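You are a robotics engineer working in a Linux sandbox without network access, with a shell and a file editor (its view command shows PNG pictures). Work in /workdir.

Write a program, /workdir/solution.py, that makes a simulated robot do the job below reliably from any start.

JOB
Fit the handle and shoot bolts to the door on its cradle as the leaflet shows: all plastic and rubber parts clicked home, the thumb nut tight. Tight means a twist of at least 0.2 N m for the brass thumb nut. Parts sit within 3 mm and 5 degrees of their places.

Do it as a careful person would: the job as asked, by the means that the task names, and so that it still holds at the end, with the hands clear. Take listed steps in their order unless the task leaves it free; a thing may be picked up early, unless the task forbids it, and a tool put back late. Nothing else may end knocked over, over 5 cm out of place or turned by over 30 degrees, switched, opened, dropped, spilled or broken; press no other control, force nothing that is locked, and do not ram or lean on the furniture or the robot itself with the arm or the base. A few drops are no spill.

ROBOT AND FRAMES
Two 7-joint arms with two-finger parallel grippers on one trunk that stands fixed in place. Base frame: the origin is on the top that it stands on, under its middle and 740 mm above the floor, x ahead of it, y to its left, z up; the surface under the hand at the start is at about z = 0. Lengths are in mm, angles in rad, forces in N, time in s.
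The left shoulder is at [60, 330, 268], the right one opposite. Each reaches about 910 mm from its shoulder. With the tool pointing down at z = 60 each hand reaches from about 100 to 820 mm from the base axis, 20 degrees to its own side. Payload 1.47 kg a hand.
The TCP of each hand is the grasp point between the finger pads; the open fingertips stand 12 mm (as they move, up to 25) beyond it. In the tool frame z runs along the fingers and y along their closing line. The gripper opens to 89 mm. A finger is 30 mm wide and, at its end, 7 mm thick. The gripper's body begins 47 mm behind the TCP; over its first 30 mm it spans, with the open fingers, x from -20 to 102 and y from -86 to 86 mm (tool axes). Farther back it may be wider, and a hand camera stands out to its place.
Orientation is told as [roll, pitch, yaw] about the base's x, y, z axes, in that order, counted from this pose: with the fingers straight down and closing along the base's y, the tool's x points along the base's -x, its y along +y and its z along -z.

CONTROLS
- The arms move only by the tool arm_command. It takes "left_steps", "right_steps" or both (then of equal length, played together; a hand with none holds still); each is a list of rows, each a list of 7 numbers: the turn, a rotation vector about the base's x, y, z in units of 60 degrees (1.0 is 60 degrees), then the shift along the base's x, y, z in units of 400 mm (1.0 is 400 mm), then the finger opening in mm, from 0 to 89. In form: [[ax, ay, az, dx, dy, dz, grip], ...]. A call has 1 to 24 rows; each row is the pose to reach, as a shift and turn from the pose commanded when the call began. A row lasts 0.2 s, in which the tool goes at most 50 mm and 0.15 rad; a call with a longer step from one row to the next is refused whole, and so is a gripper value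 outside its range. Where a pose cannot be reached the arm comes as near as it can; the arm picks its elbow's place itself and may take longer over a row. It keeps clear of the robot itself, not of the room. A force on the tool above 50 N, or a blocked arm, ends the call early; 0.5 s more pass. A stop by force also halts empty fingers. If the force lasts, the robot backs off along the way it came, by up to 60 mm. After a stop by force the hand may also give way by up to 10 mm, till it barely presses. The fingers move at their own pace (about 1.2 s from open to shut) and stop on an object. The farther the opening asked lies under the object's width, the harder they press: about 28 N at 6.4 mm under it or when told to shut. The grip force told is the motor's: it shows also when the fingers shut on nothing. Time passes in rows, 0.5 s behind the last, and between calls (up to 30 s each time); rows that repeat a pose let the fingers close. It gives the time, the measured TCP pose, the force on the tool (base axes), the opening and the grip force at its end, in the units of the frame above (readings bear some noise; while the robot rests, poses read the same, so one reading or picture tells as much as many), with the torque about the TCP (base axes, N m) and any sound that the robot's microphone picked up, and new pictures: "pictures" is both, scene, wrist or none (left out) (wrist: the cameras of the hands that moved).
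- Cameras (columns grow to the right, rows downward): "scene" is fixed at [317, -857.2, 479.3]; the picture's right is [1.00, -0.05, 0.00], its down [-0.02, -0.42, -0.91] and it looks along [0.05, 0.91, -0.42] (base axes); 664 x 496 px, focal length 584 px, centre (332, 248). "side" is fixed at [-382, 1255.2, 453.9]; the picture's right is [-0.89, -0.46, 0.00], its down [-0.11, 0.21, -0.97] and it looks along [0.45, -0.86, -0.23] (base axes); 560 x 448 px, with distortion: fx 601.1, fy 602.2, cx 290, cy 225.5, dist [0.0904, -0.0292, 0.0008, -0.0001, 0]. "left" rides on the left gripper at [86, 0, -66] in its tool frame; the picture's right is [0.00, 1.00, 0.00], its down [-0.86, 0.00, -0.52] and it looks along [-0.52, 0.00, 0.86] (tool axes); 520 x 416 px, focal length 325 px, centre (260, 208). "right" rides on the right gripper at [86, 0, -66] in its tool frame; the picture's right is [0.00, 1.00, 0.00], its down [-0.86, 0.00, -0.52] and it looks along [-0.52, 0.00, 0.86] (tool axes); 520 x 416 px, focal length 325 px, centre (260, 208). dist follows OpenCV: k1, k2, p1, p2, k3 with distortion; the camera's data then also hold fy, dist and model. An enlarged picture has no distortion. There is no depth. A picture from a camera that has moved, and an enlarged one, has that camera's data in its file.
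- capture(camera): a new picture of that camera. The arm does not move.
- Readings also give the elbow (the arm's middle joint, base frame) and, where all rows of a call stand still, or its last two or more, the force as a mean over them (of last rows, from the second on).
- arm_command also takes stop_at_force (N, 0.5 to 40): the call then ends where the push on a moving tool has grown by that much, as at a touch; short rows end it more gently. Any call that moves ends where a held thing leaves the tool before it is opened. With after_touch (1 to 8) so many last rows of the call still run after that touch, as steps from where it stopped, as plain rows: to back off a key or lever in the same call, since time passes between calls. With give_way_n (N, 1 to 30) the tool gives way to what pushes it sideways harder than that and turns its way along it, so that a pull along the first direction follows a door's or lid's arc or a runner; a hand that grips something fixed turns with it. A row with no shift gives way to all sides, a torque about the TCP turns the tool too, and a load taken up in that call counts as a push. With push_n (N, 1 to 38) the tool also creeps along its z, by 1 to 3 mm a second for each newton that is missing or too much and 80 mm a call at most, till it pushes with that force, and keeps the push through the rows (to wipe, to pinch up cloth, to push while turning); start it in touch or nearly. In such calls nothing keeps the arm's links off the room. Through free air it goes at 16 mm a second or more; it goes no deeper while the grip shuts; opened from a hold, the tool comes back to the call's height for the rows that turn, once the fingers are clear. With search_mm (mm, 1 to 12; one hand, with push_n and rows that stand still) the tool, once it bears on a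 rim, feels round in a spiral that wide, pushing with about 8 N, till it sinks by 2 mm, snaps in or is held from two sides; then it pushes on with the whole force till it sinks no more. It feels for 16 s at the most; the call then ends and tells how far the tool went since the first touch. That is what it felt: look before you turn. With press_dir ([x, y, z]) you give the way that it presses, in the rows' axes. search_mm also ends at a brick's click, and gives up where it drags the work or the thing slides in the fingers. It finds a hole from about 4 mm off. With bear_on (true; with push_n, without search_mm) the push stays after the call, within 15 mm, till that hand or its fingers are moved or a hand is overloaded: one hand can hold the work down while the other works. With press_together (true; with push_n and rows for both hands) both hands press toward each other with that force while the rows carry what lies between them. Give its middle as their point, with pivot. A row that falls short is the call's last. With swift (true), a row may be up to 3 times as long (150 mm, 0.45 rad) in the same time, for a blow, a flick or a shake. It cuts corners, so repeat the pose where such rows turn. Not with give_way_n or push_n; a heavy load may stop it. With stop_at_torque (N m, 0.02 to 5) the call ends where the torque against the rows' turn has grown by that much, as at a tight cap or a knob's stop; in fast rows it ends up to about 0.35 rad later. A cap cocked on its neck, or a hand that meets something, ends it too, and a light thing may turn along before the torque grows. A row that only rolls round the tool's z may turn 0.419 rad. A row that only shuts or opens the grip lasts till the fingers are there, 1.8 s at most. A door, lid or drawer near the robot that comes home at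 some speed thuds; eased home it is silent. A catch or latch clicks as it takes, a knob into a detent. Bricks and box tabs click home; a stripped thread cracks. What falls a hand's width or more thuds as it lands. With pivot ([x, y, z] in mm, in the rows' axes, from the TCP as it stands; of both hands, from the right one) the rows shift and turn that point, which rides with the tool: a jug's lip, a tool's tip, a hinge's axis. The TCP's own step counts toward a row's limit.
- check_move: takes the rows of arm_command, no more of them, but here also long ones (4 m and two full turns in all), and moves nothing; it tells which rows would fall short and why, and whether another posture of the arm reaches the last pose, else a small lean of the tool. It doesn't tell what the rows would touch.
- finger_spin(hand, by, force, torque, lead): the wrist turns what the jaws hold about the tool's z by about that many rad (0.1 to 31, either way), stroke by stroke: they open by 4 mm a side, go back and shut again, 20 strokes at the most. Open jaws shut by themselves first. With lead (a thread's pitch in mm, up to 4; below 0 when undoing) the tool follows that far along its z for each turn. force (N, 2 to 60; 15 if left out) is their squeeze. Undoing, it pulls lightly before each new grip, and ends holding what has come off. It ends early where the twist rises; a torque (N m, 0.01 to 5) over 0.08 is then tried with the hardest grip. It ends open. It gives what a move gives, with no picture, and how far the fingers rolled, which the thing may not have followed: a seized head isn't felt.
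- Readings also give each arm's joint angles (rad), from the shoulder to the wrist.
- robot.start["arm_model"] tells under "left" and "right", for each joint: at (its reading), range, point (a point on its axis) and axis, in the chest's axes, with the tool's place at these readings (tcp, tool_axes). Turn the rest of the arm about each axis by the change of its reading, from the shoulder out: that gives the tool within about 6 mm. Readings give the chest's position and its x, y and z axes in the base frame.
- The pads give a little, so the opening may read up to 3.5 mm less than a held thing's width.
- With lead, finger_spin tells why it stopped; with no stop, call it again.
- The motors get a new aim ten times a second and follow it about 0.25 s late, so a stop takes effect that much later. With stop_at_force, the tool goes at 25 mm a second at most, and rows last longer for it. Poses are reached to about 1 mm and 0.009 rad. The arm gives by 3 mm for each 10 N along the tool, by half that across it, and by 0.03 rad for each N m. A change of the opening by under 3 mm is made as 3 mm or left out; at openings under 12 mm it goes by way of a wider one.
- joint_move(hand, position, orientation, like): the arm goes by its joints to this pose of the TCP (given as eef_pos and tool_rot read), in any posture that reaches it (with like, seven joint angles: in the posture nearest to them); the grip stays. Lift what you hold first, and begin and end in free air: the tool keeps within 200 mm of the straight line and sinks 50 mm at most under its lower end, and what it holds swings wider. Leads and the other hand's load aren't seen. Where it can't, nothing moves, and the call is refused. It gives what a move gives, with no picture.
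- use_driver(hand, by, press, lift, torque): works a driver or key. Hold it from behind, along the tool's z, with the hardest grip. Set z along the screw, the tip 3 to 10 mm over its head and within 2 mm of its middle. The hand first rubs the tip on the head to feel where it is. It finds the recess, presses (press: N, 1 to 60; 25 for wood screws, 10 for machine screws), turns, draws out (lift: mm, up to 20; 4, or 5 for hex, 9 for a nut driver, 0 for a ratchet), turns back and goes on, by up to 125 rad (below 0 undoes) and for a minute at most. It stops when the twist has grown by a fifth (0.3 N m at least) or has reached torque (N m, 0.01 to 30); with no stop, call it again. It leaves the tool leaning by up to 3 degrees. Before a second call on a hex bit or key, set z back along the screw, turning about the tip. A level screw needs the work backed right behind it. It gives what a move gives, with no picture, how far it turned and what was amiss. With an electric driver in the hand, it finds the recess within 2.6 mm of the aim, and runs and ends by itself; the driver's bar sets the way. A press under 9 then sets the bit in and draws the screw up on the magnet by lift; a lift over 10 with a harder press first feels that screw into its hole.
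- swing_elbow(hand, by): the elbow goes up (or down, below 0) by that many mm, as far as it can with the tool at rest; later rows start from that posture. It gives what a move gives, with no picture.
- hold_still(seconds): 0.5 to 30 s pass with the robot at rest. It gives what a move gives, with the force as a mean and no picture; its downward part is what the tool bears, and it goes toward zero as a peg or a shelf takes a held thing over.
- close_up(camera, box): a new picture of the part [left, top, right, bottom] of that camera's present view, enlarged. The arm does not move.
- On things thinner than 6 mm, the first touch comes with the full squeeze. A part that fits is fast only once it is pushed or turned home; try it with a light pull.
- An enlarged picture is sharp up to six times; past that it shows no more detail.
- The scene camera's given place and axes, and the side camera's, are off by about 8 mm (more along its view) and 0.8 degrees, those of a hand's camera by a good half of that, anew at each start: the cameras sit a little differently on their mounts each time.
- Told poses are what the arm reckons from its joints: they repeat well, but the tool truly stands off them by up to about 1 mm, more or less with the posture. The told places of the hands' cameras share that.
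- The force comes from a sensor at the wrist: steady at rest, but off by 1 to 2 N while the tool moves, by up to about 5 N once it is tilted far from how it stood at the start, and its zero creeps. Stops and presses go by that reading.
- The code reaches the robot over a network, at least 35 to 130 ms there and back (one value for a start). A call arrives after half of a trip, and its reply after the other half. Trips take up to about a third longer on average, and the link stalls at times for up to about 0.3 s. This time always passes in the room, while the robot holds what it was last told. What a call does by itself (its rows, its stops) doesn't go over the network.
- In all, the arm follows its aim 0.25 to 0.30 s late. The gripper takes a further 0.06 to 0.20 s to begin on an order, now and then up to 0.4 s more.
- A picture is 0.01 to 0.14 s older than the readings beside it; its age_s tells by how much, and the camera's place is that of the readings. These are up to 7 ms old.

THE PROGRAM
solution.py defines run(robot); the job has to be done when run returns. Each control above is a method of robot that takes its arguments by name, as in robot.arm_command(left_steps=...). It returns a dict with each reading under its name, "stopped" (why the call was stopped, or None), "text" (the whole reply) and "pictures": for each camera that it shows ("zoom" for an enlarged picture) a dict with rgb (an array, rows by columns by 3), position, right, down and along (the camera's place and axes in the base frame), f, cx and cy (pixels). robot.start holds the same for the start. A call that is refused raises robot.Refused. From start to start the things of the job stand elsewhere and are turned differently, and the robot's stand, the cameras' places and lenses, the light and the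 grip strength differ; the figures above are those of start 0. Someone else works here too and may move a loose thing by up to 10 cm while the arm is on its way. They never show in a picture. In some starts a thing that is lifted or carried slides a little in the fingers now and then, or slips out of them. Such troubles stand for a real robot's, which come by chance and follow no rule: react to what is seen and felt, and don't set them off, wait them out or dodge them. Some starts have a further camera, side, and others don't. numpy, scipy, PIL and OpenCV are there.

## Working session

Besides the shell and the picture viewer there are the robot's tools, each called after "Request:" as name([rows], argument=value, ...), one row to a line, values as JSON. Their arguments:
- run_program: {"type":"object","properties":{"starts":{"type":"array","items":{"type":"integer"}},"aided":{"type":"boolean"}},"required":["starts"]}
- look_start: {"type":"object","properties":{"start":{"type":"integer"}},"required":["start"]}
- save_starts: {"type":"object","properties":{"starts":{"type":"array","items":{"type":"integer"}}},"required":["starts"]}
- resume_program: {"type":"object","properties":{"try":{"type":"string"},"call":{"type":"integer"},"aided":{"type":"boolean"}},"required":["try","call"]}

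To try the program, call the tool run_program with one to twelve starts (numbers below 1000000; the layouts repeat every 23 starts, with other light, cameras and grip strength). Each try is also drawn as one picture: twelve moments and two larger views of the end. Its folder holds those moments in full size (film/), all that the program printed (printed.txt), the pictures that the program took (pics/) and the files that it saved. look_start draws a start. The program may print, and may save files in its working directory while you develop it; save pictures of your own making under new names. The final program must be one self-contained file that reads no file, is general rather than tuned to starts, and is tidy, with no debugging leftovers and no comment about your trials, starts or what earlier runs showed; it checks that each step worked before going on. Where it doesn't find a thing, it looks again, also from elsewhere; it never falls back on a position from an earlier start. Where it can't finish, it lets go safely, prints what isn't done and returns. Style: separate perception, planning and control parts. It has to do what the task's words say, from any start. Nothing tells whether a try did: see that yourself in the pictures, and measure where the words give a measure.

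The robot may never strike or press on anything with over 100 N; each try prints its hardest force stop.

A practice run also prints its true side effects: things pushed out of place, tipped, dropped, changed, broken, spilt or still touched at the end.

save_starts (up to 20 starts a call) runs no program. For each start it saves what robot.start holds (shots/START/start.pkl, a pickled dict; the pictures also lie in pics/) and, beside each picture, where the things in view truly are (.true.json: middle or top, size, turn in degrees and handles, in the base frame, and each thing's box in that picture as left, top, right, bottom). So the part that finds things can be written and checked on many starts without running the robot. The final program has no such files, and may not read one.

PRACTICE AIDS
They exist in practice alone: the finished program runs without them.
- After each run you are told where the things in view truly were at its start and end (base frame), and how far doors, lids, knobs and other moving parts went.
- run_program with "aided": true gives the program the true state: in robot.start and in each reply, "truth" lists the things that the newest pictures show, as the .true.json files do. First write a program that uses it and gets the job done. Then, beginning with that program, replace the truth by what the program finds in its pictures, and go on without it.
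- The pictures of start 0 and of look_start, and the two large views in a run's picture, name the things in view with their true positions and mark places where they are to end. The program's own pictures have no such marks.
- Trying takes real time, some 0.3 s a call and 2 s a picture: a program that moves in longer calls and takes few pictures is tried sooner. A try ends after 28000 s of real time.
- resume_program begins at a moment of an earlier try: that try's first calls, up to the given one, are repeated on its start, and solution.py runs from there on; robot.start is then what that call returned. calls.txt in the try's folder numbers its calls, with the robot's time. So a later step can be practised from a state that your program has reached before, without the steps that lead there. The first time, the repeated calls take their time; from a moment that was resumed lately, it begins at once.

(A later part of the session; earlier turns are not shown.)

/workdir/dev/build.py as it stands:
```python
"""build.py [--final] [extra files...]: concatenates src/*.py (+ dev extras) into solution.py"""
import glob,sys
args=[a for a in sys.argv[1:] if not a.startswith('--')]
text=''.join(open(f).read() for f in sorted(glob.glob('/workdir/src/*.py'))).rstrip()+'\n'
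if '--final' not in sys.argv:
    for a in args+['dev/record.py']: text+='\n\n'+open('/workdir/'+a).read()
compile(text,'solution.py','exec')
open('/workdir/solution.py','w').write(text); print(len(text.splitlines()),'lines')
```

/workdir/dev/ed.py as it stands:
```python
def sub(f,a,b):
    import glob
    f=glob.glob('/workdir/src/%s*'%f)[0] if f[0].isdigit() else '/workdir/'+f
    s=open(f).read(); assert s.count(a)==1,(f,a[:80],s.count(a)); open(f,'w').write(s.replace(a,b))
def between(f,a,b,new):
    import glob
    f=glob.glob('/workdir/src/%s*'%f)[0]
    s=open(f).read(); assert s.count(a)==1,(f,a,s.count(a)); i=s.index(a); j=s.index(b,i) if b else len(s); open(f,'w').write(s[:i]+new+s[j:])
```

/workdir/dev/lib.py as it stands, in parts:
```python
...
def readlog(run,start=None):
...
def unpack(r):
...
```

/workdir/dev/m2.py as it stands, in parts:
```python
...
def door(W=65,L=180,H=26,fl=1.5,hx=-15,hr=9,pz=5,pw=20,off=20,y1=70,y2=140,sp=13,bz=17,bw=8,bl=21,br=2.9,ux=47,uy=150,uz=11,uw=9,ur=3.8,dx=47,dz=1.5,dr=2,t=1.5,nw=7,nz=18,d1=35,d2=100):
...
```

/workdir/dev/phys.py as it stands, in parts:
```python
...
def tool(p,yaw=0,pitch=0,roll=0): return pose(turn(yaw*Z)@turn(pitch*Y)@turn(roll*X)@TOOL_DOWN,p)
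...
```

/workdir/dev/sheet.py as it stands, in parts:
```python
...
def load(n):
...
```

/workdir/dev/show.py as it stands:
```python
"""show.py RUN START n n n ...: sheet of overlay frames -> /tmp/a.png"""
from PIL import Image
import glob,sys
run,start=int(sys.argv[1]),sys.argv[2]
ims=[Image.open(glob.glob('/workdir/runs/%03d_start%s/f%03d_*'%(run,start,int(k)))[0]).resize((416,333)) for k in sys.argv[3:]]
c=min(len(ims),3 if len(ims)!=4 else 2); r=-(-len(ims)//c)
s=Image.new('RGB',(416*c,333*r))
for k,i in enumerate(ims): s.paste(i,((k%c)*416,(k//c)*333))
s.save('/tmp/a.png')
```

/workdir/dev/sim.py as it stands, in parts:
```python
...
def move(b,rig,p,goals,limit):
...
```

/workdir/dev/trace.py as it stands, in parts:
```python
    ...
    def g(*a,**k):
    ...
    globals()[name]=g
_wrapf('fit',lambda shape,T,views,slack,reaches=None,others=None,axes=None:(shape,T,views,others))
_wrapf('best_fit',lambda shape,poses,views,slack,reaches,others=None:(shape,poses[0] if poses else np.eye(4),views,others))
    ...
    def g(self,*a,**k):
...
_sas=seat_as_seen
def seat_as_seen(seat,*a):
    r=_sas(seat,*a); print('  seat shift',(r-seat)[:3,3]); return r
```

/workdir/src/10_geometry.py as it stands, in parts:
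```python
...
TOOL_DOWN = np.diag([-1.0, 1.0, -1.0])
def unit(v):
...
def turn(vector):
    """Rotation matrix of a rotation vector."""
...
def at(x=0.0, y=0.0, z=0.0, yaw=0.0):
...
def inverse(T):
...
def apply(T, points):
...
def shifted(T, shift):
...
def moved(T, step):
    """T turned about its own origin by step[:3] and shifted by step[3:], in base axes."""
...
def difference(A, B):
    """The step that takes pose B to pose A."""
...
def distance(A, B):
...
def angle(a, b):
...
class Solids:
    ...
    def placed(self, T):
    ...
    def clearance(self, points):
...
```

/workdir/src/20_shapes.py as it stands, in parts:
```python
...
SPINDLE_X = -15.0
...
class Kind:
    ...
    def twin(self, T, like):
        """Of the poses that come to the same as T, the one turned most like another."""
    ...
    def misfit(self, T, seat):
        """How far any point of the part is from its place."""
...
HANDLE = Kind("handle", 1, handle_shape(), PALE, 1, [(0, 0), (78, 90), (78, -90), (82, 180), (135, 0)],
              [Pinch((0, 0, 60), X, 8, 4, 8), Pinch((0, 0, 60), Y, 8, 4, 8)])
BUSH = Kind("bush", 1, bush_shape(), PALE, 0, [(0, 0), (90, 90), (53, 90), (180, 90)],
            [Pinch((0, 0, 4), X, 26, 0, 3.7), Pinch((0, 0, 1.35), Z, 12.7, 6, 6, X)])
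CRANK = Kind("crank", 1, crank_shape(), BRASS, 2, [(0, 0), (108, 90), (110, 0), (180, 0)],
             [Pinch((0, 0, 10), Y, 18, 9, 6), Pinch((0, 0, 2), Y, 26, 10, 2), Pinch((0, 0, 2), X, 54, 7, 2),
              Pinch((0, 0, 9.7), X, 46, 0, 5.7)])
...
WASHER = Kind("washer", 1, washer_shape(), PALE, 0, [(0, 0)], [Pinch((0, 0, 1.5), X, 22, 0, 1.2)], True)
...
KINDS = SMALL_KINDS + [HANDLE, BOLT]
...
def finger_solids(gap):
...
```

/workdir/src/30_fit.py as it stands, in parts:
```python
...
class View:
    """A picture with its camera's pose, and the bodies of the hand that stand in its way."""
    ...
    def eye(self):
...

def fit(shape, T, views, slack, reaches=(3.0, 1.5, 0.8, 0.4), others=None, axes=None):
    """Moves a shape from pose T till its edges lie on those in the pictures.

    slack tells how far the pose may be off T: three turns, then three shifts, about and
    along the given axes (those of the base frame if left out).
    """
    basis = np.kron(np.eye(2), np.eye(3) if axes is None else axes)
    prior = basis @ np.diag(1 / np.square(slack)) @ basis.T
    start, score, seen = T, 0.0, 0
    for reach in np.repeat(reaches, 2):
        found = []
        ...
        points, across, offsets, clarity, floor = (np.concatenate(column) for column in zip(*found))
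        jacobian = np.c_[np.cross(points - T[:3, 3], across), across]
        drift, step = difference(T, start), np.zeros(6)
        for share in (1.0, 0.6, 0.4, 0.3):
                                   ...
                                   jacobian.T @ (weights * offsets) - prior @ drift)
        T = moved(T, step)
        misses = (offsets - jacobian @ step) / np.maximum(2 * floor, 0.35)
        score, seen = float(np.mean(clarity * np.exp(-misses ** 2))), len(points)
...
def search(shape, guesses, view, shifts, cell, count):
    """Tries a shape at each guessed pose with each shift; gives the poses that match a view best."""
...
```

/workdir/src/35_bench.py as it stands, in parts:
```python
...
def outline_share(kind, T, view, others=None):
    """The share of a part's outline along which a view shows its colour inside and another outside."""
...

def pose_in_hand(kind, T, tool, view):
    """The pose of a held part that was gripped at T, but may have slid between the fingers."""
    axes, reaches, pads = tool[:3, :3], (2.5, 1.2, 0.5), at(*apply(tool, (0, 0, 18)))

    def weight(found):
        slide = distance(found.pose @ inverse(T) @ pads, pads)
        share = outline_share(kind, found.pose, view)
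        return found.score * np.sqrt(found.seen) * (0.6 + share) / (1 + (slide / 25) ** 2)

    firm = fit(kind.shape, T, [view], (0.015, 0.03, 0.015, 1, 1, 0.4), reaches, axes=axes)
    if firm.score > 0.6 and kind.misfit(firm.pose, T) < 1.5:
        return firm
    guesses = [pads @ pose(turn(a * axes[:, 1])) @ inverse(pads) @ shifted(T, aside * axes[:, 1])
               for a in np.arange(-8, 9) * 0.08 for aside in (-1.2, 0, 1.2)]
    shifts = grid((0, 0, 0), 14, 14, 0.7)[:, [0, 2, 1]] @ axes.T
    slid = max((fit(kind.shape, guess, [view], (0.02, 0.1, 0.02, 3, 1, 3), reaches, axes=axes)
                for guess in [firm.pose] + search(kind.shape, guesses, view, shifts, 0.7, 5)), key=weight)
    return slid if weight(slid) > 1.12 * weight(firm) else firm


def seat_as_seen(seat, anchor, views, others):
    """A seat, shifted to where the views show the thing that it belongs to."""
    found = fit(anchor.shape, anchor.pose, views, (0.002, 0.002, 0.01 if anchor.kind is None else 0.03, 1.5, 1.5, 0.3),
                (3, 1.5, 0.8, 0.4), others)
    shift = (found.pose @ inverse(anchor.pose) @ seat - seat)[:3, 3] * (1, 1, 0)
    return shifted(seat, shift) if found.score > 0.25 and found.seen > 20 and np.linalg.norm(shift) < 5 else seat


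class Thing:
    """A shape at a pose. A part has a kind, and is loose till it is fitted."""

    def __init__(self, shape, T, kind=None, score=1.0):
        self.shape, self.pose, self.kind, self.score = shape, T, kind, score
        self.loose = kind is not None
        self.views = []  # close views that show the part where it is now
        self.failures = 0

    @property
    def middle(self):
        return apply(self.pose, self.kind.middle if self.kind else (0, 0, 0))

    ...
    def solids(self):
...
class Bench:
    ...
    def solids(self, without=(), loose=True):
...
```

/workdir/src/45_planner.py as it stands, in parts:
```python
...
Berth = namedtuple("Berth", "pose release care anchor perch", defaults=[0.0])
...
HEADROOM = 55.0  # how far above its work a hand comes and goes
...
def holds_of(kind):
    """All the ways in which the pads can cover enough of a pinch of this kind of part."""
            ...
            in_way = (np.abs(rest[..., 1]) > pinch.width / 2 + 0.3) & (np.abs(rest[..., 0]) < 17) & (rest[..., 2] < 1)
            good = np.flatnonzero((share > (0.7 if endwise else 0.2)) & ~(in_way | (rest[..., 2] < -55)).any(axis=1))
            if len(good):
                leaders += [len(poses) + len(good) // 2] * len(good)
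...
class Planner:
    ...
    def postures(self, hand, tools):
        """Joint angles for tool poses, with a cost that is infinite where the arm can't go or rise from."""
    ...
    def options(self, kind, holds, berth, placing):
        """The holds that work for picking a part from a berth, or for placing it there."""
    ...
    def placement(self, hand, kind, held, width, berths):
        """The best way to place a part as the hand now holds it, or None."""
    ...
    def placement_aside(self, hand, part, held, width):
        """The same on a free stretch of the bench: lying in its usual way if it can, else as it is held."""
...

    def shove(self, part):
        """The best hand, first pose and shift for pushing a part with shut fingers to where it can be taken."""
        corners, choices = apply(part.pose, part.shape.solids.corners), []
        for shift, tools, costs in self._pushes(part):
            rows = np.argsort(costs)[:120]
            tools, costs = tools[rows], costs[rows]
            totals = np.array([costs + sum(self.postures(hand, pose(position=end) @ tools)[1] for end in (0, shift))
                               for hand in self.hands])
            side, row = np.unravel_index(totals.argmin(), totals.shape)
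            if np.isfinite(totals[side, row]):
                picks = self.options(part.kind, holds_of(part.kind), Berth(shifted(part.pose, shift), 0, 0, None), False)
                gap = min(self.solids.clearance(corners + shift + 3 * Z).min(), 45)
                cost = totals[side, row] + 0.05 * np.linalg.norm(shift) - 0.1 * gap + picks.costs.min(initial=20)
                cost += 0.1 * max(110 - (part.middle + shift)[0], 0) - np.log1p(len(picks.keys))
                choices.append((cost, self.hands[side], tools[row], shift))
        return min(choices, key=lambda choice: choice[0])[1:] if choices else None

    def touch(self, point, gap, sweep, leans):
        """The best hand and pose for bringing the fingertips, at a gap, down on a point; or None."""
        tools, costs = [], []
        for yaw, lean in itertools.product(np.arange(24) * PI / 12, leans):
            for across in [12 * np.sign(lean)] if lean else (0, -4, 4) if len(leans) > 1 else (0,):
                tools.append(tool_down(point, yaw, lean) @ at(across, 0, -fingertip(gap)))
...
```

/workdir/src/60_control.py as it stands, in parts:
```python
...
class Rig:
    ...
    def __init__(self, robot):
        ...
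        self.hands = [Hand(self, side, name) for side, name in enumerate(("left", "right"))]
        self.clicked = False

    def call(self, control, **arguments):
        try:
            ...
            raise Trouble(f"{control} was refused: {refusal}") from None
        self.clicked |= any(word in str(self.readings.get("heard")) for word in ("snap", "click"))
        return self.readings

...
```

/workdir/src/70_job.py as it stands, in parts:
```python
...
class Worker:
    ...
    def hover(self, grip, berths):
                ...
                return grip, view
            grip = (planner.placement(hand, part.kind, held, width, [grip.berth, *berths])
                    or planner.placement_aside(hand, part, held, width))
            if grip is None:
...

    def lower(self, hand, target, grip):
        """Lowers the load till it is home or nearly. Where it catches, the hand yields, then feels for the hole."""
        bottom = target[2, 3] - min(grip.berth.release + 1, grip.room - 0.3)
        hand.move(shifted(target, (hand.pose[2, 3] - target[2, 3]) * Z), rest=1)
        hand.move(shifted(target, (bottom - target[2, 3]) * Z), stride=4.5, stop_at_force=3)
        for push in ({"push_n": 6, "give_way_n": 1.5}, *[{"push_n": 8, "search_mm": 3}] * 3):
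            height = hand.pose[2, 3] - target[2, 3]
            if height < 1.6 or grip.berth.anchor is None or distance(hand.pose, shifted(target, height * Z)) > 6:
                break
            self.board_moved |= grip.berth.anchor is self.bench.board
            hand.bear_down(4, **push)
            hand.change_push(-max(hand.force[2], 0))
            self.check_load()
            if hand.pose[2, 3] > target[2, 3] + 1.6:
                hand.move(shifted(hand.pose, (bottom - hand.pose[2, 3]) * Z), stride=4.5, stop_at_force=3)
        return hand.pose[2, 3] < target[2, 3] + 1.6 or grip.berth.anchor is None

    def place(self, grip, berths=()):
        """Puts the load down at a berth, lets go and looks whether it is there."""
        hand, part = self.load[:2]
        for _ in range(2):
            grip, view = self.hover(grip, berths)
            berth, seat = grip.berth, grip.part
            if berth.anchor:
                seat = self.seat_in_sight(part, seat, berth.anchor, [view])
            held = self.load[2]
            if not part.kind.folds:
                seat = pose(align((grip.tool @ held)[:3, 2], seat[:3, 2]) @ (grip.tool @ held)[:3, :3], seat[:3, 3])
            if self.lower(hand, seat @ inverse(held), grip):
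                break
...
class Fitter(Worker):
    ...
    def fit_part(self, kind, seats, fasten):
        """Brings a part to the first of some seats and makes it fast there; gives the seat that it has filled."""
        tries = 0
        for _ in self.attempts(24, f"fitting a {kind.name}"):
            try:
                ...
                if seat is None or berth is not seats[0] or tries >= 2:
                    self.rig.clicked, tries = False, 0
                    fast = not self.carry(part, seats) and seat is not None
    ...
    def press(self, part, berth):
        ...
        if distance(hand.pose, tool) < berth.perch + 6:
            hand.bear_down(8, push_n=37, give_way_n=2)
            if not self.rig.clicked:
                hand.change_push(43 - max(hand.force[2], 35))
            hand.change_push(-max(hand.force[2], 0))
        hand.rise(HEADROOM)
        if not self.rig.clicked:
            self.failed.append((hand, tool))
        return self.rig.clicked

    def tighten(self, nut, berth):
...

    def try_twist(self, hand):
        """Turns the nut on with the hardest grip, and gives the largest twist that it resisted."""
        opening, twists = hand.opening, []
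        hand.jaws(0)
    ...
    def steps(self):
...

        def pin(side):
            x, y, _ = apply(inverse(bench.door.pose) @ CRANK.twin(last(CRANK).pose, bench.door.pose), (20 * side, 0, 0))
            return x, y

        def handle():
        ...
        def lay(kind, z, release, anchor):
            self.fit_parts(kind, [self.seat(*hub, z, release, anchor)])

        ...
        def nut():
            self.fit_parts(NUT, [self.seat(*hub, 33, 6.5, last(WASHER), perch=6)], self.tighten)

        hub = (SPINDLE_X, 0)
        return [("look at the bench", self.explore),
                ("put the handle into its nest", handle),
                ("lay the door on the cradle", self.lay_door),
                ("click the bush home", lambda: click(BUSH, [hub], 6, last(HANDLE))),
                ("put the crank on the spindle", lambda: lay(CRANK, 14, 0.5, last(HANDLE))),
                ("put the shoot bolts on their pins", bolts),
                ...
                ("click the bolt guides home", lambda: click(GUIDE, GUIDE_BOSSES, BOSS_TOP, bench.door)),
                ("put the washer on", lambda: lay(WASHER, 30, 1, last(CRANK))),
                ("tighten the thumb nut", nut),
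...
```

```bash
cd /workdir && grep -h -A4 "^#156 " runs/027_start1/out.txt | cut -c1-420; grep -h -A6 "^#261 " runs/027_start4/out.txt | cut -c1-330; grep -h -A4 "^#168 " runs/027_start4/out.txt | cut -c1-330
```

```text
#156 t235.3 arm_c {'stop_at_force': 5} r 260.3,-175.3,96.5 0.002,0.004,-1.565 F0.2,-0.2,0.2 g15.7/0  
#157 t237.0 arm_c {'press_dir': [0, 0, -1], 'push_n': 37, 'give_way_n': 2} r 261.8,-173.7,91.3 0.002,0.002,-1.565 F-0.2,0.2,1.7 g14.7/0 STOP 6 (right hand): the force on the tool passed its limit at 50 N (the readings are from after the stop) {'heard': 'snap', 'stops so far': '1, the hardest at 50 N'}
#158 t237.9 arm_c  r 262.6,-173.4,92.3 0.003,0.002,-1.565 F0.1,-0.2,0.2 g14.3/0  {'stops so far': '1, the hardest at 50 N'}
#159 t238.9 arm_c  r 262.2,-174.0,147.0 0.005,0.003,-1.566 F-0.1,-0.1,0.2 g14.3/0  {'stops so far': '1, the hardest at 50 N'}
  < press True 0.1s
#261 t411.7 arm_c {'stop_at_force': 5} r 232.0,-372.0,115.9 0.005,-0.138,2.876 F-0.3,-0.7,0.1 g0.0/22  
#262 t413.9 arm_c {'press_dir': [0, 0, -1], 'push_n': 37, 'give_way_n': 2} r 231.2,-372.7,110.7 0.005,-0.099,2.876 F-6.2,0.3,38.1 g0.0/22  
#263 t415.0 arm_c  r 231.0,-372.9,110.5 0.004,-0.098,2.878 F-7.0,2.3,42.5 g0.0/22  
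#264 t416.4 arm_c  r 232.8,-372.7,112.3 0.004,-0.132,2.878 F-0.3,-0.9,0.8 g0.0/22  {'heard': 'snap'}
#265 t417.4 arm_c  r 233.3,-372.8,166.8 0.004,-0.129,2.878 F-0.1,-0.9,0.0 g0.0/22  
  < press True 0.1s
== inspect clip@[162.4 -695.7 -0.0 y0.0 t0.0]
#168 t264.3 arm_c {'stop_at_force': 5} r 259.8,-373.6,97.1 -0.003,0.002,1.571 F0.0,-0.4,0.3 g15.1/0  
#169 t267.1 arm_c {'press_dir': [0, 0, -1], 'push_n': 37, 'give_way_n': 2} r 263.2,-374.0,91.4 0.005,0.004,1.571 F-2.9,2.1,38.8 g13.6/2  {'heard': 'snap'}
#170 t269.0 arm_c  r 263.5,-374.0,91.9 0.025,0.006,1.571 F-1.0,-0.2,1.1 g15.7/0  
#171 t270.1 arm_c  r 263.1,-374.2,147.1 0.023,-0.002,1.571 F-0.2,-0.2,0.2 g15.7/0  
  < press True 0.1s
```

```bash
cd /workdir && grep -h -B5 -A2 "^#600 " runs/027_start4/out.txt | cut -c1-330; cat dev/record.py | head -50; python dev/show.py 27 4 209 210 211
```

```text
#595 t1174.9 arm_c  r 353.6,-579.8,146.9 -0.003,0.251,1.831 F0.2,-0.7,0.0 g37.7/0  
#596 t1179.8 joint  r 357.7,-595.6,114.9 0.004,0.786,-1.454 F-1.0,-1.0,0.5 g37.7/0  
#597 t1180.6 arm_c  r 357.6,-595.9,84.4 0.002,0.786,-1.456 F-0.9,-1.0,0.6 g37.7/0  
#598 t1181.7 arm_c  r 357.6,-595.7,84.2 0.002,0.786,-1.456 F-1.0,-0.8,0.4 g30.4/0  
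  > fit [352.1 -588.9 7.8 y-83.6 t89.8] = Fit([352.7 -588.0 7.8 y-83.4 t90.0] s0.83 n224) f210_fit share (0.99) misfit 1.1
#600 t1183.7 arm_c {'stop_at_force': 5} r 358.2,-596.6,59.1 0.002,0.784,-1.456 F-1.4,-3.4,-1.9 g30.4/0 STOP 7 (right hand): F 
== recover right
#601 t1184.5 arm_c  r 358.0,-595.5,90.0 0.002,0.784,-1.456 F-1.1,-1.0,0.5 g30.4/0  
import pickle as _pk, time as _tm, traceback as _tb
def _j(v): return ','.join(map(str,v))
class _Rec:
    def __init__(s,r):
        s.r=r; s.Refused=r.Refused; s.start=dict(r.start); s.n=0; s.f=open('log.pkl','wb'); s.t0=_tm.time(); s.now=s.start.get('time',0)
        s.put(('start',None,s.start))
    def put(s,e):
        n,kw,r=e
        if isinstance(r,dict):
            r=dict(r); r['pictures']={k:dict(p,rgb=cv2.imencode('.png',p['rgb'],[cv2.IMWRITE_PNG_COMPRESSION,1])[1]) for k,p in (r.get('pictures') or {}).items()}
        _pk.dump((n,kw,r),s.f); s.f.flush()
    def __getattr__(s,name):
        def call(**kw):
            s.n+=1
            try: r=getattr(s.r,name)(**kw)
            except s.r.Refused as ex:
                s.put((name,kw,str(ex))); print('#%d'%s.n,name,'REFUSED',ex); raise
            s.put((name,kw,dict(r))); s.now=r.get('time',s.now)
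            if VERBOSE and name not in('close_up','capture','check_move'):
                hs=[h for h in('left','right') if kw.get('hand')==h or h+'_steps' in kw]
                extra={k:v for k,v in r.items() if not k.startswith(('left_','right_','chest')) and 'allow a turn' not in k and not k.startswith('stopped') and k not in('text','pictures','time','stopped','truth')}
                print('#%d t%.1f'%(s.n,r['time']),name[:5],{k:v for k,v in kw.items() if not k.endswith('_steps') and k not in('like','position','orientation','hand')} or '',*['%s %s %s F%s g%.1f/%.0f'%(h[0],_j(r[h+'_eef_pos']),_j(r[h+'_tool_rot']),_j(r[h+'_force']),r[h+'_finger_gap'],r[h+'_gripper_force']) for h in hs],(r['stopped'] or '').replace('stopped in row','STOP').replace('the force on the tool changed by as much as was asked','F').split('; the commanded')[0][:150],extra or '')
            return r
        return call
VERBOSE=globals().get('VERBOSE',True)
_run=run
def run(robot):
    global REC
    np.set_printoptions(precision=2,suppress=True,linewidth=200)
    REC=r=_Rec(robot)
    import contextlib
    with open('out.txt','w',buffering=1) as f, contextlib.redirect_stdout(f):
        try: _run(r); err=''
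        except Exception: err=_tb.format_exc(); print(err)
    print(err[-900:])
    print('END calls',r.n,'sim',r.now,'real %.0f'%(_tm.time()-r.t0),'cpu %.0f'%_tm.process_time())
```

View /tmp/a.png

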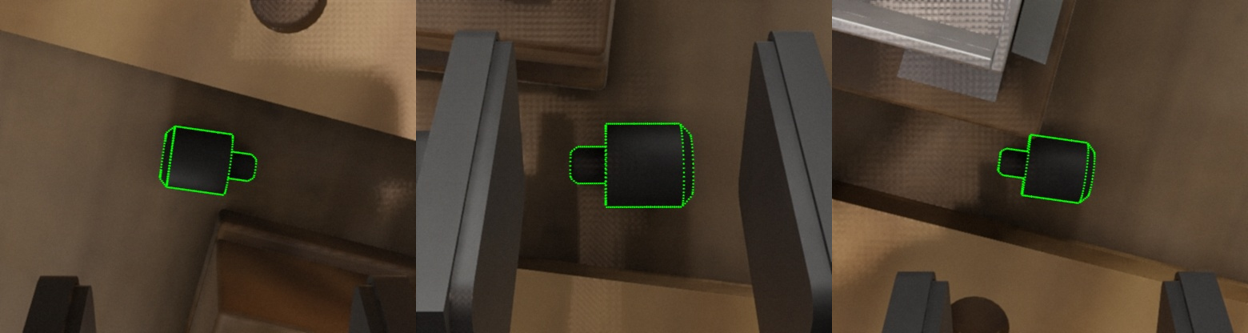

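```bash
cd /workdir/dev && cat > /tmp/e.py <<'EOF'
from ed import *
# ---- fit about a frame
sub('30','''def fit(shape, T, views, slack, reaches=(3.0, 1.5, 0.8, 0.4), others=None, axes=None):''',
 '''def fit(shape, T, views, slack, reaches=(3.0, 1.5, 0.8, 0.4), others=None, frame=None):''')
sub('30','''    slack tells how far the pose may be off T: three turns, then three shifts, about and
    along the given axes (those of the base frame if left out).
    """
    basis = np.kron(np.eye(2), np.eye(3) if axes is None else axes)
    prior = basis @ np.diag(1 / np.square(slack)) @ basis.T
    start, score, seen = T, 0.0, 0
''','''    slack tells how far the pose may be off T: three turns, then three shifts, about and along
    the axes of a frame (if left out, those of the base frame, laid through the shape's origin).
    """
    start = frame = pose(position=T[:3, 3]) if frame is None else frame
    basis = np.kron(np.eye(2), start[:3, :3])
    prior = basis @ np.diag(1 / np.square(slack)) @ basis.T
    within, score, seen = inverse(frame) @ T, 0.0, 0
''')
sub('30','''np.c_[np.cross(points - T[:3, 3], across), across]
        drift, step = difference(T, start), np.zeros(6)''','''np.c_[np.cross(points - frame[:3, 3], across), across]
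        drift, step = difference(frame, start), np.zeros(6)''')
sub('30','''        T = moved(T, step)
        misses''','''        frame = moved(frame, step)
        T = frame @ within
        misses''')
between('35','def pose_in_hand','def seat_as_seen','''def pose_in_hand(kind, T, tool, view):
    """The pose of a held part that was gripped at T, but may have slid between the fingers.

    One view hardly tells how far off the part is, so a slide is taken to go down and out of the fingers.
    """
    closing, ray = tool[:3, 1], T[:3, 3] - view.eye
    ray = unit(ray - (ray @ closing) * closing)
    pads = pose(np.c_[np.cross(closing, ray), closing, ray], apply(tool, (0, 0, 18)))
    fall = unit(tool[:3, 2] - Z) @ pads[:3, :3]

    def slide(distance_seen):
        """The shift, in the axes of the pads, that shows as so long across the view."""
        beyond = max(distance_seen * np.sign(fall[0]) - 1.3, 0)
        return np.array([distance_seen, 0, beyond * fall[2] / max(abs(fall[0]), 0.5)])

    def settle(guess, turning):
        for _ in range(2):
            found = fit(kind.shape, guess, [view], (0.015, turning, 0.015, 1.5, 1, 0.1), (2.5, 1.2, 0.5),
                        frame=pose(pads[:3, :3], (guess @ inverse(T) @ pads)[:3, 3]))
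            shift = (inverse(pads) @ found.pose @ inverse(T) @ pads)[:3, 3]
            depth = slide(shift[0])[2] - shift[2]
            guess = shifted(found.pose, depth * ray)
            if abs(depth) < 0.5:
                break
        return found._replace(pose=guess)

    def weight(found):
        way = distance(found.pose @ inverse(T) @ pads, pads)
        share = outline_share(kind, found.pose, view)
        return found.score * np.sqrt(found.seen) * (0.6 + share) / (1 + (way / 25) ** 2)

    firm = settle(T, 0.03)
    if firm.score > 0.55 and kind.misfit(firm.pose, T) < 1.8:
        return firm
    guesses = [pads @ pose(turn(a * Y), aside * Y) @ inverse(pads) @ T
               for a in np.arange(-8, 9) * 0.08 for aside in (-1.2, 0, 1.2)]
    shifts = np.array([slide(way) for way in np.arange(-14, 15) * 0.7]) @ pads[:3, :3].T
    slid = max((settle(guess, 0.1) for guess in [firm.pose] + search(kind.shape, guesses, view, shifts, 0.7, 5)),
               key=weight)
    return slid if weight(slid) > 1.12 * weight(firm) else firm


''')
sub('dev/trace.py','others=None,axes=None','others=None,frame=None')
# ---- thin things, shove budget
sub('45','''            good = np.flatnonzero((share > (0.7 if endwise else 0.2)) & ~(in_way | (rest[..., 2] < -55)).any(axis=1))
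''','''            enough = 0.7 if endwise else 0.1 if pinch.half_height < 1.5 else 0.2
            good = np.flatnonzero((share > enough) & ~(in_way | (rest[..., 2] < -55)).any(axis=1))
''')
between('45','    def shove(self, part):','    def touch(','''    def shove(self, part):
        """The best hand, first pose and shift for pushing a part with shut fingers to where it can be taken."""
        corners, pushes, choices = apply(part.pose, part.shape.solids.corners), [], []
        for shift, tools, costs in self._pushes(part):
            gap = min(self.solids.clearance(corners + shift + 3 * Z).min(), 45)
            costs = costs + 0.05 * np.linalg.norm(shift) - 0.1 * gap + 0.1 * max(110 - (part.middle + shift)[0], 0)
            rows = np.argsort(costs)[:120]
            pushes.append((shift, tools[rows], costs[rows]))
        for shift, tools, costs in sorted(pushes, key=lambda push: push[2][0]):
            totals = np.array([costs + sum(self.postures(hand, pose(position=end) @ tools)[1] for end in (0, shift))
                               for hand in self.hands])
            side, row = np.unravel_index(totals.argmin(), totals.shape)
            if np.isfinite(totals[side, row]):
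                there = Berth(shifted(part.pose, shift), 0, 0, None)
                picks = self.options(part.kind, holds_of(part.kind), there, False)
                cost = totals[side, row] + picks.costs.min(initial=20) - np.log1p(len(picks.keys))
                choices.append((cost, self.hands[side], tools[row], shift))
            if len(choices) >= 12 and min(choice[0] for choice in choices) < 3 or len(choices) >= 40:
                break
        return min(choices, key=lambda choice: choice[0])[1:] if choices else None

''')
# ---- clicks
sub('60','''        self.clicked = False

    def call''','''        self.clicks = 0  # those that were heard, less those that were heard coming undone

    def call''')
sub('60','''        self.clicked |= any(word in str(self.readings.get("heard")) for word in ("snap", "click"))
''','''        heard = str(self.readings.get("heard"))
        self.clicks += heard.count("snap") + heard.count("click") - heard.count("pop")
''')
sub('70','''            hand.bear_down(8, push_n=37, give_way_n=2)
            if not self.rig.clicked:
                hand.change_push(43 - max(hand.force[2], 35))
            hand.change_push(-max(hand.force[2], 0))
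        hand.rise(HEADROOM)
        if not self.rig.clicked:
            self.failed.append((hand, tool))
        return self.rig.clicked
''','''            for push in (13, 25, 37):
                hand.bear_down(6, push_n=push, give_way_n=2)
                if self.rig.clicks > 0:
                    break
            else:
                hand.change_push(43 - max(hand.force[2], 35))
            hand.change_push(-max(hand.force[2], 0))
        hand.rise(HEADROOM)
        if self.rig.clicks < 1:
            self.failed.append((hand, tool))
        return self.rig.clicks > 0
''')
sub('70','self.rig.clicked, tries = False, 0','self.rig.clicks, tries = 0, 0')
sub('70','''        tries = 0
        for _ in self.attempts(24''','''        self.rig.clicks, tries = 0, 0
        for _ in self.attempts(24''')
# ---- hover prefers its berth
sub('70','''            grip = (planner.placement(hand, part.kind, held, width, [grip.berth, *berths])
                    or planner.placement_aside(hand, part, held, width))''','''            grip = (planner.placement(hand, part.kind, held, width, [grip.berth])
                    or planner.placement(hand, part.kind, held, width, berths)
                    or planner.placement_aside(hand, part, held, width))''')
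between('70','    def lower(','    def place(','''    def lower(self, hand, target, grip):
        """Lowers the load till it is home or nearly. Where it catches, the hand yields, then feels for the hole."""
        part, anchor = self.load[1], grip.berth.anchor

        def height():
            return hand.pose[2, 3] - target[2, 3]

        def sink(to):
            return hand.move(shifted(target, to * Z), stride=4.5, stop_at_force=3)

        top, bottom = height(), -min(grip.berth.release + 1, grip.room - 0.3)
        hand.move(shifted(target, (top - 11) * Z))
        stopped = sink(top - 20) or sink(bottom)
        if anchor is None or not stopped or height() < 0.6:
            return True
        self.board_moved |= anchor is self.bench.board
        steady = anchor is not self.bench.board and part.kind is not WASHER
        for push in [{"push_n": 6, "give_way_n": 1.5}] + [{"push_n": 8, "search_mm": 3}] * 2 * steady:
            hand.bear_down(4, **push)
            hand.change_push(-max(hand.force[2], 0))
            self.check_load()
            if height() > 1.6:
                hand.move(shifted(hand.pose, (bottom - height()) * Z), stride=4.5, stop_at_force=3)
            if height() < 1.6 or distance(hand.pose, shifted(target, height() * Z)) > 6:
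                break
        return height() < 1.6

''')
sub('70','''        for _ in range(2):
            grip, view = self.hover(grip, berths)''','''        for nearer in (0.0, 1.4, -1.4):
            grip, view = self.hover(grip, berths)''')
sub('70','''            if self.lower(hand, seat @ inverse(held), grip):''','''            target = shifted(seat @ inverse(held), nearer * unit(np.cross(grip.tool[:3, 1], Z)))
            if self.lower(hand, target, grip):''')
sub('70','''< 2.5

    def try_twist''','''< 3

    def try_twist''')
# ---- seats from their anchors
sub('70','''        def pin(side):
            x, y, _ = apply(inverse(bench.door.pose) @ CRANK.twin(last(CRANK).pose, bench.door.pose), (20 * side, 0, 0))
            return x, y
''','''        def hub(kind):
            return apply(inverse(bench.door.pose), last(kind).pose[:3, 3])[:2]

        def pin(side):
            crank = CRANK.twin(last(CRANK).pose, bench.door.pose)
            return apply(inverse(bench.door.pose) @ crank, (20 * side, 0, 0))[:2]
''')
sub('70','''            self.fit_parts(kind, [self.seat(*hub, z, release, anchor)])''','''            self.fit_parts(kind, [self.seat(*hub(anchor), z, release, last(anchor))])''')
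sub('70','''[self.seat(*hub, 33, 6.5, last(WASHER), perch=6)]''','''[self.seat(*hub(CRANK), 33, 6.5, last(CRANK), perch=6)]''')
sub('70','''        hub = (SPINDLE_X, 0)
''','')
sub('70','click(BUSH, [hub], 6','click(BUSH, [hub(HANDLE)], 6')
sub('70','lay(CRANK, 14, 0.5, last(HANDLE))','lay(CRANK, 14, 0.5, HANDLE)')
sub('70','lay(WASHER, 30, 1, last(CRANK))','lay(WASHER, 30, 1, CRANK)')
EOF
PYTHONPATH=. python /tmp/e.py && cd .. && python dev/build.py dev/trace.py && cat dev/lib.py | head -90
```

```text
2606 lines
import glob,pickle,sys,json
for _f in sorted(glob.glob('/workdir/src/*.py')): exec(compile(open(_f).read(),_f,'exec'))
sys.path.insert(0,'/workdir/dev')
from sheet import load,sheet
np.set_printoptions(precision=2,suppress=True,linewidth=170)
def draw(view,items,scale=1,others=None):
    im=cv2.resize(np.clip(view.rgb,0,255).astype(np.uint8),None,fx=scale,fy=scale,interpolation=cv2.INTER_CUBIC).copy()
    for shape,T in items:
        P,t=edges_in_sight(shape,T,view,others)
        for u in view.project(P): cv2.circle(im,tuple(int(v) for v in ((u+.5)*scale-.5)*16),10,(0,255,0),-1,cv2.LINE_AA,4)
    return im
def tri(obs):
    A=np.zeros((3,3));b=np.zeros(3)
    for v,u in obs:
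        d=v.rays(np.array(u,float))[0];M=np.eye(3)-np.outer(d,d);A+=M;b+=M@v.eye
    return np.linalg.solve(A,b)
def measure(build,dims,free,T,groups,slack,reaches=(2,1,.6,.4,.3),corr=None,others=None,perview=0,verbose=True):
    """fit dims+pose (+ per-hand camera corrections)"""
    dims=dict(dims); T0=T; hands=list(corr) if corr else []
    nv=len(groups); n=6+len(free)+6*len(hands)+(3*nv if perview else 0); off=np.zeros((nv,3))
    for reach in np.repeat(reaches,3):
        S=build(**dims); S2=[build(**{**dims,k:dims[k]+1e-4}) for k in free]
        J=[];r=[];w=[];fl=[]
        for iv,v in enumerate(groups):
            if corr and v.hand in corr: v.pose=v.told@corr[v.hand]
            Tv=shifted(T,off[iv])
            eye=apply(inverse(Tv),v.eye); P,t=S.edges(eye)
            Pw=apply(Tv,P); tw=t@T[:3,:3].T
            ok=~S.solids.hide(P,eye,-.12)&v.covers(Pw)&~v.blockers.hide(Pw,v.eye,1)&(np.abs((tw*unit(Pw-v.eye)).sum(1))<.96)
            if others is not None: ok&=~others.hide(Pw,v.eye,-.2)
            if not ok.any(): continue
            a,o,c=find_edges(v,Pw[ok],tw[ok],reach)
            j=np.zeros((ok.sum(),n)); j[:,:6]=np.c_[np.cross(Pw[ok]-T[:3,3],a),a]
            for k,s2 in enumerate(S2):
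                P2=s2.edges(eye)[0]
                if len(P2)==len(P): j[:,6+k]=(((P2-P)[ok]@T[:3,:3].T)*a).sum(1)/1e-4
            if corr and v.hand in corr:
                k=6+len(free)+6*hands.index(v.hand); R=v.pose[:3,:3]
                j[:,k:k+6]=-np.c_[np.cross(Pw[ok]-v.eye,a)@R,a@R]
            if perview: k=n-3*nv+3*iv; j[:,k:k+3]=a
            J.append(j);r.append(o);w.append(c);fl.append(np.full(len(o),max(.08,.5*v.pixel_size(T[:3,3]))))
        J=np.vstack(J);r=np.concatenate(r);c=np.concatenate(w);fl=np.concatenate(fl)
        pr=np.r_[1/np.square(slack),np.full(len(free),.3),np.tile([1e2]*3+[.01]*3,len(hands)),np.full(3*nv if perview else 0,1/(perview or 1)**2)]
        dr=np.zeros(n); dr[:6]=difference(T,T0)
        if perview: dr[n-3*nv:]=off.ravel()
        st=np.zeros(n)
        for sh in (1,.6,.4,.3):
            sc=np.maximum(sh*reach,fl); W=c/(1+((r-J@st)/sc)**2)**2/(2*sc)**2
            st=np.linalg.solve(J.T@(W[:,None]*J)+np.diag(pr),J.T@(W*r)-pr*dr)
        T=moved(T,st[:6])
        for k,f in enumerate(free): dims[f]+=st[6+k]
        for i,h in enumerate(hands):
            k=6+len(free)+6*i; corr[h]=corr[h]@pose(turn(st[k:k+3]),st[k+3:k+6])
        if perview: off+=st[n-3*nv:].reshape(-1,3)
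    res=r-J@st
    if verbose:
        print('pose',T[:3,3],np.degrees(turn_vector(T[:3,:3])),'score %.2f'%np.mean(c*np.exp(-(res/.35)**2)),'medres %.3f'%np.median(np.abs(res[c>.5])))
        print({k:round(float(dims[k]),2) for k in free})
        for h in hands: print(h,np.degrees(turn_vector(corr[h][:3,:3])),corr[h][:3,3])
        if perview: print('off',off.round(2).tolist())
    return T,dims,off
def views(db,prefix,corr=None):
    out=[]
    for k,p in db.items():
        if k.startswith(prefix) and k[len(prefix):].lstrip('_').replace('_','').lstrip('-').isdigit() or k==prefix:
            v=View(p,corr[p['hand']] if corr else None); v.hand=p['hand']; v.name=k; v.tool=pose(p['pose'][1],p['pose'][0]); v.p=p
            b=Shape(50).box(-17,17,43,75,-50,13).box(-17,17,-75,-43,-50,13); v.blockers=b.solids.placed(v.tool); out.append(v)
    return out
def readlog(run,start=None):
    d=glob.glob('/workdir/runs/%03d_start%s'%(run,'*' if start is None else start))[0]; out=[]
    with open(d+'/log.pkl','rb') as f:
        while True:
            try: n,kw,r=pickle.load(f)
            except EOFError: return out
            out.append((n,kw,r))
def unpack(r):
    return dict(r,pictures={k:dict(p,rgb=cv2.imdecode(p['rgb'],1)) for k,p in r['pictures'].items()})
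class Replay:
    class Refused(Exception): pass
    class End(BaseException): pass
    def __init__(s,log): s.log=log; s.start=unpack(log[0][2]); s.n=0
    def __getattr__(s,name):
        def call(**kw):
            s.n+=1
            if s.n>=len(s.log): raise s.End('end of log')
            n,k,r=s.log[s.n]
            if n!=name: raise s.End('call %d: %s but log has %s'%(s.n,name,n))
            if isinstance(r,str): raise s.Refused(r)
            return unpack(r)
        return call
```

```bash
cd /workdir && cat > dev/inhand.py <<'EOF'
"""inhand.py RUN:START ...: pose_in_hand anew on logged views (upright parts)"""
import sys,re; sys.path.insert(0,'/workdir/dev')
from lib import *
import time
for a in sys.argv[1:]:
    run,start=map(int,a.split(':')); log=readlog(run,start); corr={}; print(a)
    for l in open(glob.glob('/workdir/runs/%03d_start%d/out.txt'%(run,start))[0]):
        m=re.match(r'#(\d+) ',l)
        if m: n=int(m.group(1))
        m=re.match(r'== calibrate (\w+)',l)
        if m: cal=m.group(1)
        m=re.match(r'  mount \[(.*?)\] \[(.*?)\]',l)
        if m: corr[cal]=pose(turn(np.radians(np.array(m.group(1).split(),float))),np.array(m.group(2).split(),float))
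        m=re.match(r'== pick (.*?)@',l)
        if m: kind=[k for k in KINDS if k.name==m.group(1)][0]; first=True
        m=re.match(r'  > pose_in_hand \[(\S+) (\S+) (\S+) y(\S+) t(\S+)\] = Fit\(\[(\S+) (\S+) (\S+) y(\S+) t(\S+)\] s(\S+) n(\d+)\) (f\d+).*misfit (\S+)',l)
        if m and first:
            first=False; g=m.groups()
            if float(g[4])>1 or float(g[-1])<1.5: continue
            T=at(*map(float,g[:3]),np.radians(float(g[3])))
            name,kw,r=log[n+1]
            if name!='close_up': print('?',name); continue
            h=kw['camera']; rd=log[n][2]
            if isinstance(rd,str): continue
            tool=pose(Rotation.from_euler('xyz',rd[h+'_tool_rot']).as_matrix()@TOOL_DOWN,rd[h+'_eef_pos'])
            v=View(unpack(r)['pictures']['zoom'],h,corr[h],finger_solids(rd[h+'_finger_gap']).placed(tool))
            t=time.time(); f=pose_in_hand(kind,T,tool,v); d=(f.pose-T)[:3,3]
            print('  %-10s %s old mis %4s s%s | new mis %.1f s%.2f d %s tilt %.1f  %.1fs'%(kind.name[-10:],g[12],g[-1],g[10],kind.misfit(f.pose,T),f.score,d.round(1),np.degrees(angle(f.pose[:3,2],Z)),time.time()-t))
EOF
python dev/inhand.py 20:0 20:1 21:0 25:0 27:1 27:4 2>&1 | cut -c1-120
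```

```text
20:0
  handle     f032 old mis  9.1 s0.65 | new mis 0.9 s0.59 d [ 0.4 -0.6  0.3] tilt 0.1  0.0s
  shoot bolt f065 old mis  1.8 s0.72 | new mis 1.3 s0.69 d [ 0.   0.  -0.6] tilt 0.5  0.0s
  clip       f078 old mis 22.3 s0.79 | new mis 1.1 s0.60 d [ 0.7 -0.7  0.5] tilt 0.2  0.0s
  clip       f086 old mis  4.0 s0.67 | new mis 1.2 s0.52 d [-0.8 -0.3  0.8] tilt 0.7  0.1s
20:1
  handle     f026 old mis  2.3 s0.39 | new mis 2.4 s0.44 d [ 1.   1.9 -0.7] tilt 0.2  0.2s
  bush       f040 old mis 11.5 s0.42 | new mis 2.7 s0.65 d [ 0.9 -1.9  1.6] tilt 0.3  0.1s
  bush       f045 old mis  1.6 s0.67 | new mis 1.4 s0.66 d [ 1.2 -0.4  0.5] tilt 0.5  0.0s
  shoot bolt f063 old mis  3.1 s0.78 | new mis 1.6 s0.75 d [0.8 0.2 0.4] tilt 0.4  0.0s
  clip       f076 old mis  1.5 s0.91 | new mis 1.3 s0.89 d [0.8 0.1 0.8] tilt 0.6  0.0s
  bolt guide f085 old mis  3.5 s0.59 | new mis 2.8 s0.57 d [0.8 0.7 2.5] tilt 0.6  0.1s
  bolt guide f103 old mis  2.0 s0.77 | new mis 1.6 s0.76 d [0.6 0.4 1.4] tilt 0.1  0.0s
21:0
  handle     f033 old mis  9.8 s0.63 | new mis 1.8 s0.63 d [ 1.2 -1.1  0.3] tilt 0.7  0.2s
  shoot bolt f080 old mis  3.2 s0.74 | new mis 1.1 s0.67 d [-0.3  0.4  0.3] tilt 0.4  0.0s
  shoot bolt f090 old mis  4.8 s0.77 | new mis 1.8 s0.64 d [-0.9  0.2  0.7] tilt 0.7  0.0s
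  bolt guide f176 old mis  2.3 s0.75 | new mis 2.2 s0.74 d [-0.1 -0.8  1.8] tilt 1.5  0.1s
  bolt guide f193 old mis  1.6 s0.64 | new mis 1.0 s0.62 d [-0.3 -0.3  0.5] tilt 0.9  0.0s
  washer     f203 old mis  2.9 s0.72 | new mis 1.6 s0.67 d [ 0.7 -1.2  0.7] tilt 0.2  0.0s
  thumb nut  f210 old mis  1.5 s0.72 | new mis 1.4 s0.70 d [-0.8 -0.8  0.6] tilt 0.6  0.0s
  buffer     f226 old mis  1.7 s0.71 | new mis 0.8 s0.65 d [-0.6  0.3  0.2] tilt 0.4  0.0s
  buffer     f231 old mis  1.7 s0.64 | new mis 0.4 s0.58 d [-0.2  0.1 -0.2] tilt 0.2  0.0s
25:0
  shoot bolt f107 old mis  6.2 s0.63 | new mis 8.7 s0.52 d [-0.6  1.   4.5] tilt 3.8  0.1s
  shoot bolt f117 old mis  6.3 s0.68 | new mis 6.4 s0.57 d [-0.9 -1.3  3.5] tilt 2.9  0.1s
  clip       f137 old mis  2.0 s0.77 | new mis 1.8 s0.77 d [-0.6 -1.7  0.1] tilt 0.3  0.0s
  clip       f143 old mis  2.7 s0.71 | new mis 1.5 s0.68 d [-0.8 -1.1  0.5] tilt 0.1  0.0s
  washer     f226 old mis  2.6 s0.68 | new mis 1.0 s0.61 d [ 0.1 -0.9  0.2] tilt 0.9  0.0s
27:1
  handle     f056 old mis  2.9 s0.52 | new mis 2.4 s0.52 d [ 1.4  1.8 -0.5] tilt 0.6  0.2s
  shoot bolt f101 old mis  2.0 s0.79 | new mis 1.8 s0.78 d [ 0.7  0.1 -0.3] tilt 0.3  0.0s
  bolt guide f129 old mis  3.0 s0.78 | new mis 2.6 s0.71 d [1.2 0.8 2. ] tilt 0.3  0.1s
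  bolt guide f141 old mis  3.3 s0.64 | new mis 2.3 s0.71 d [0.6 0.5 2.2] tilt 0.2  0.1s
  bolt guide f162 old mis  4.8 s0.79 | new mis 3.5 s0.69 d [ 0.9  1.  -2.5] tilt 5.4  0.1s
  bolt guide f172 old mis  2.1 s0.80 | new mis 1.5 s0.74 d [ 0.6 -0.4  1.2] tilt 0.7  0.0s
  buffer     f192 old mis  2.6 s0.72 | new mis 2.0 s0.67 d [ 0.5 -0.9  1.7] tilt 0.1  0.1s
  buffer     f212 old mis  3.0 s0.66 | new mis 0.9 s0.47 d [-0.4  0.1 -0.7] tilt 0.5  0.1s
27:4
  shoot bolt f100 old mis  5.9 s0.73 | new mis 1.5 s0.68 d [-0.2 -0.4 -0.4] tilt 0.5  0.0s
  bolt guide f136 old mis  3.0 s0.83 | new mis 1.9 s0.76 d [-0.4  1.5  0.6] tilt 1.7  0.1s
  buffer     f215 old mis  4.5 s0.76 | new mis 0.7 s0.54 d [ 0.2 -0.1  0.7] tilt 0.4  0.1s
  buffer     f220 old mis  3.2 s0.65 | new mis 0.7 s0.56 d [-0.1  0.5  0.5] tilt 0.1  0.0s
  buffer     f229 old mis  2.7 s0.59 | new mis 1.7 s0.50 d [0.7 1.3 0.3] tilt 2.9  0.1s
  buffer     f235 old mis  3.6 s0.71 | new mis 1.9 s0.49 d [0.8 0.2 1.3] tilt 2.9  0.1s
  buffer     f244 old mis  2.8 s0.62 | new mis 1.4 s0.51 d [0.4 1.2 0. ] tilt 3.1  0.1s
  buffer     f250 old mis  2.5 s0.61 | new mis 1.8 s0.60 d [0.4 1.4 0.9] tilt 0.3  0.1s
  buffer     f258 old mis  4.2 s0.68 | new mis 1.0 s0.56 d [-0.1  0.6  0.8] tilt 0.2  0.0s
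  buffer     f270 old mis  4.2 s0.66 | new mis 1.3 s0.56 d [-0.7  0.8  0.6] tilt 0.5  0.1s
  buffer     f285 old mis  2.4 s0.61 | new mis 2.5 s0.62 d [-1.8  1.6  0.4] tilt 0.8  0.1s
  buffer     f289 old mis  3.0 s0.62 | new mis 2.5 s0.50 d [-1.   1.1  0.5] tilt 9.1  0.1s
  buffer     f295 old mis  2.1 s0.59 | new mis 1.5 s0.56 d [0.4 1.1 0.9] tilt 0.3  0.1s
  buffer     f303 old mis  2.8 s0.58 | new mis 1.8 s0.51 d [ 0.1  1.2 -0.4] tilt 4.0  0.1s
  buffer     f308 old mis  1.5 s0.52 | new mis 1.7 s0.52 d [0.5 1.4 0.1] tilt 3.1  0.1s
  buffer     f314 old mis  2.6 s0.75 | new mis 1.8 s0.67 d [0.1 1.6 0.4] tilt 0.9  0.0s
  buffer     f319 old mis  2.9 s0.61 | new mis 1.3 s0.51 d [0.4 1.1 0. ] tilt 3.0  0.1s
```

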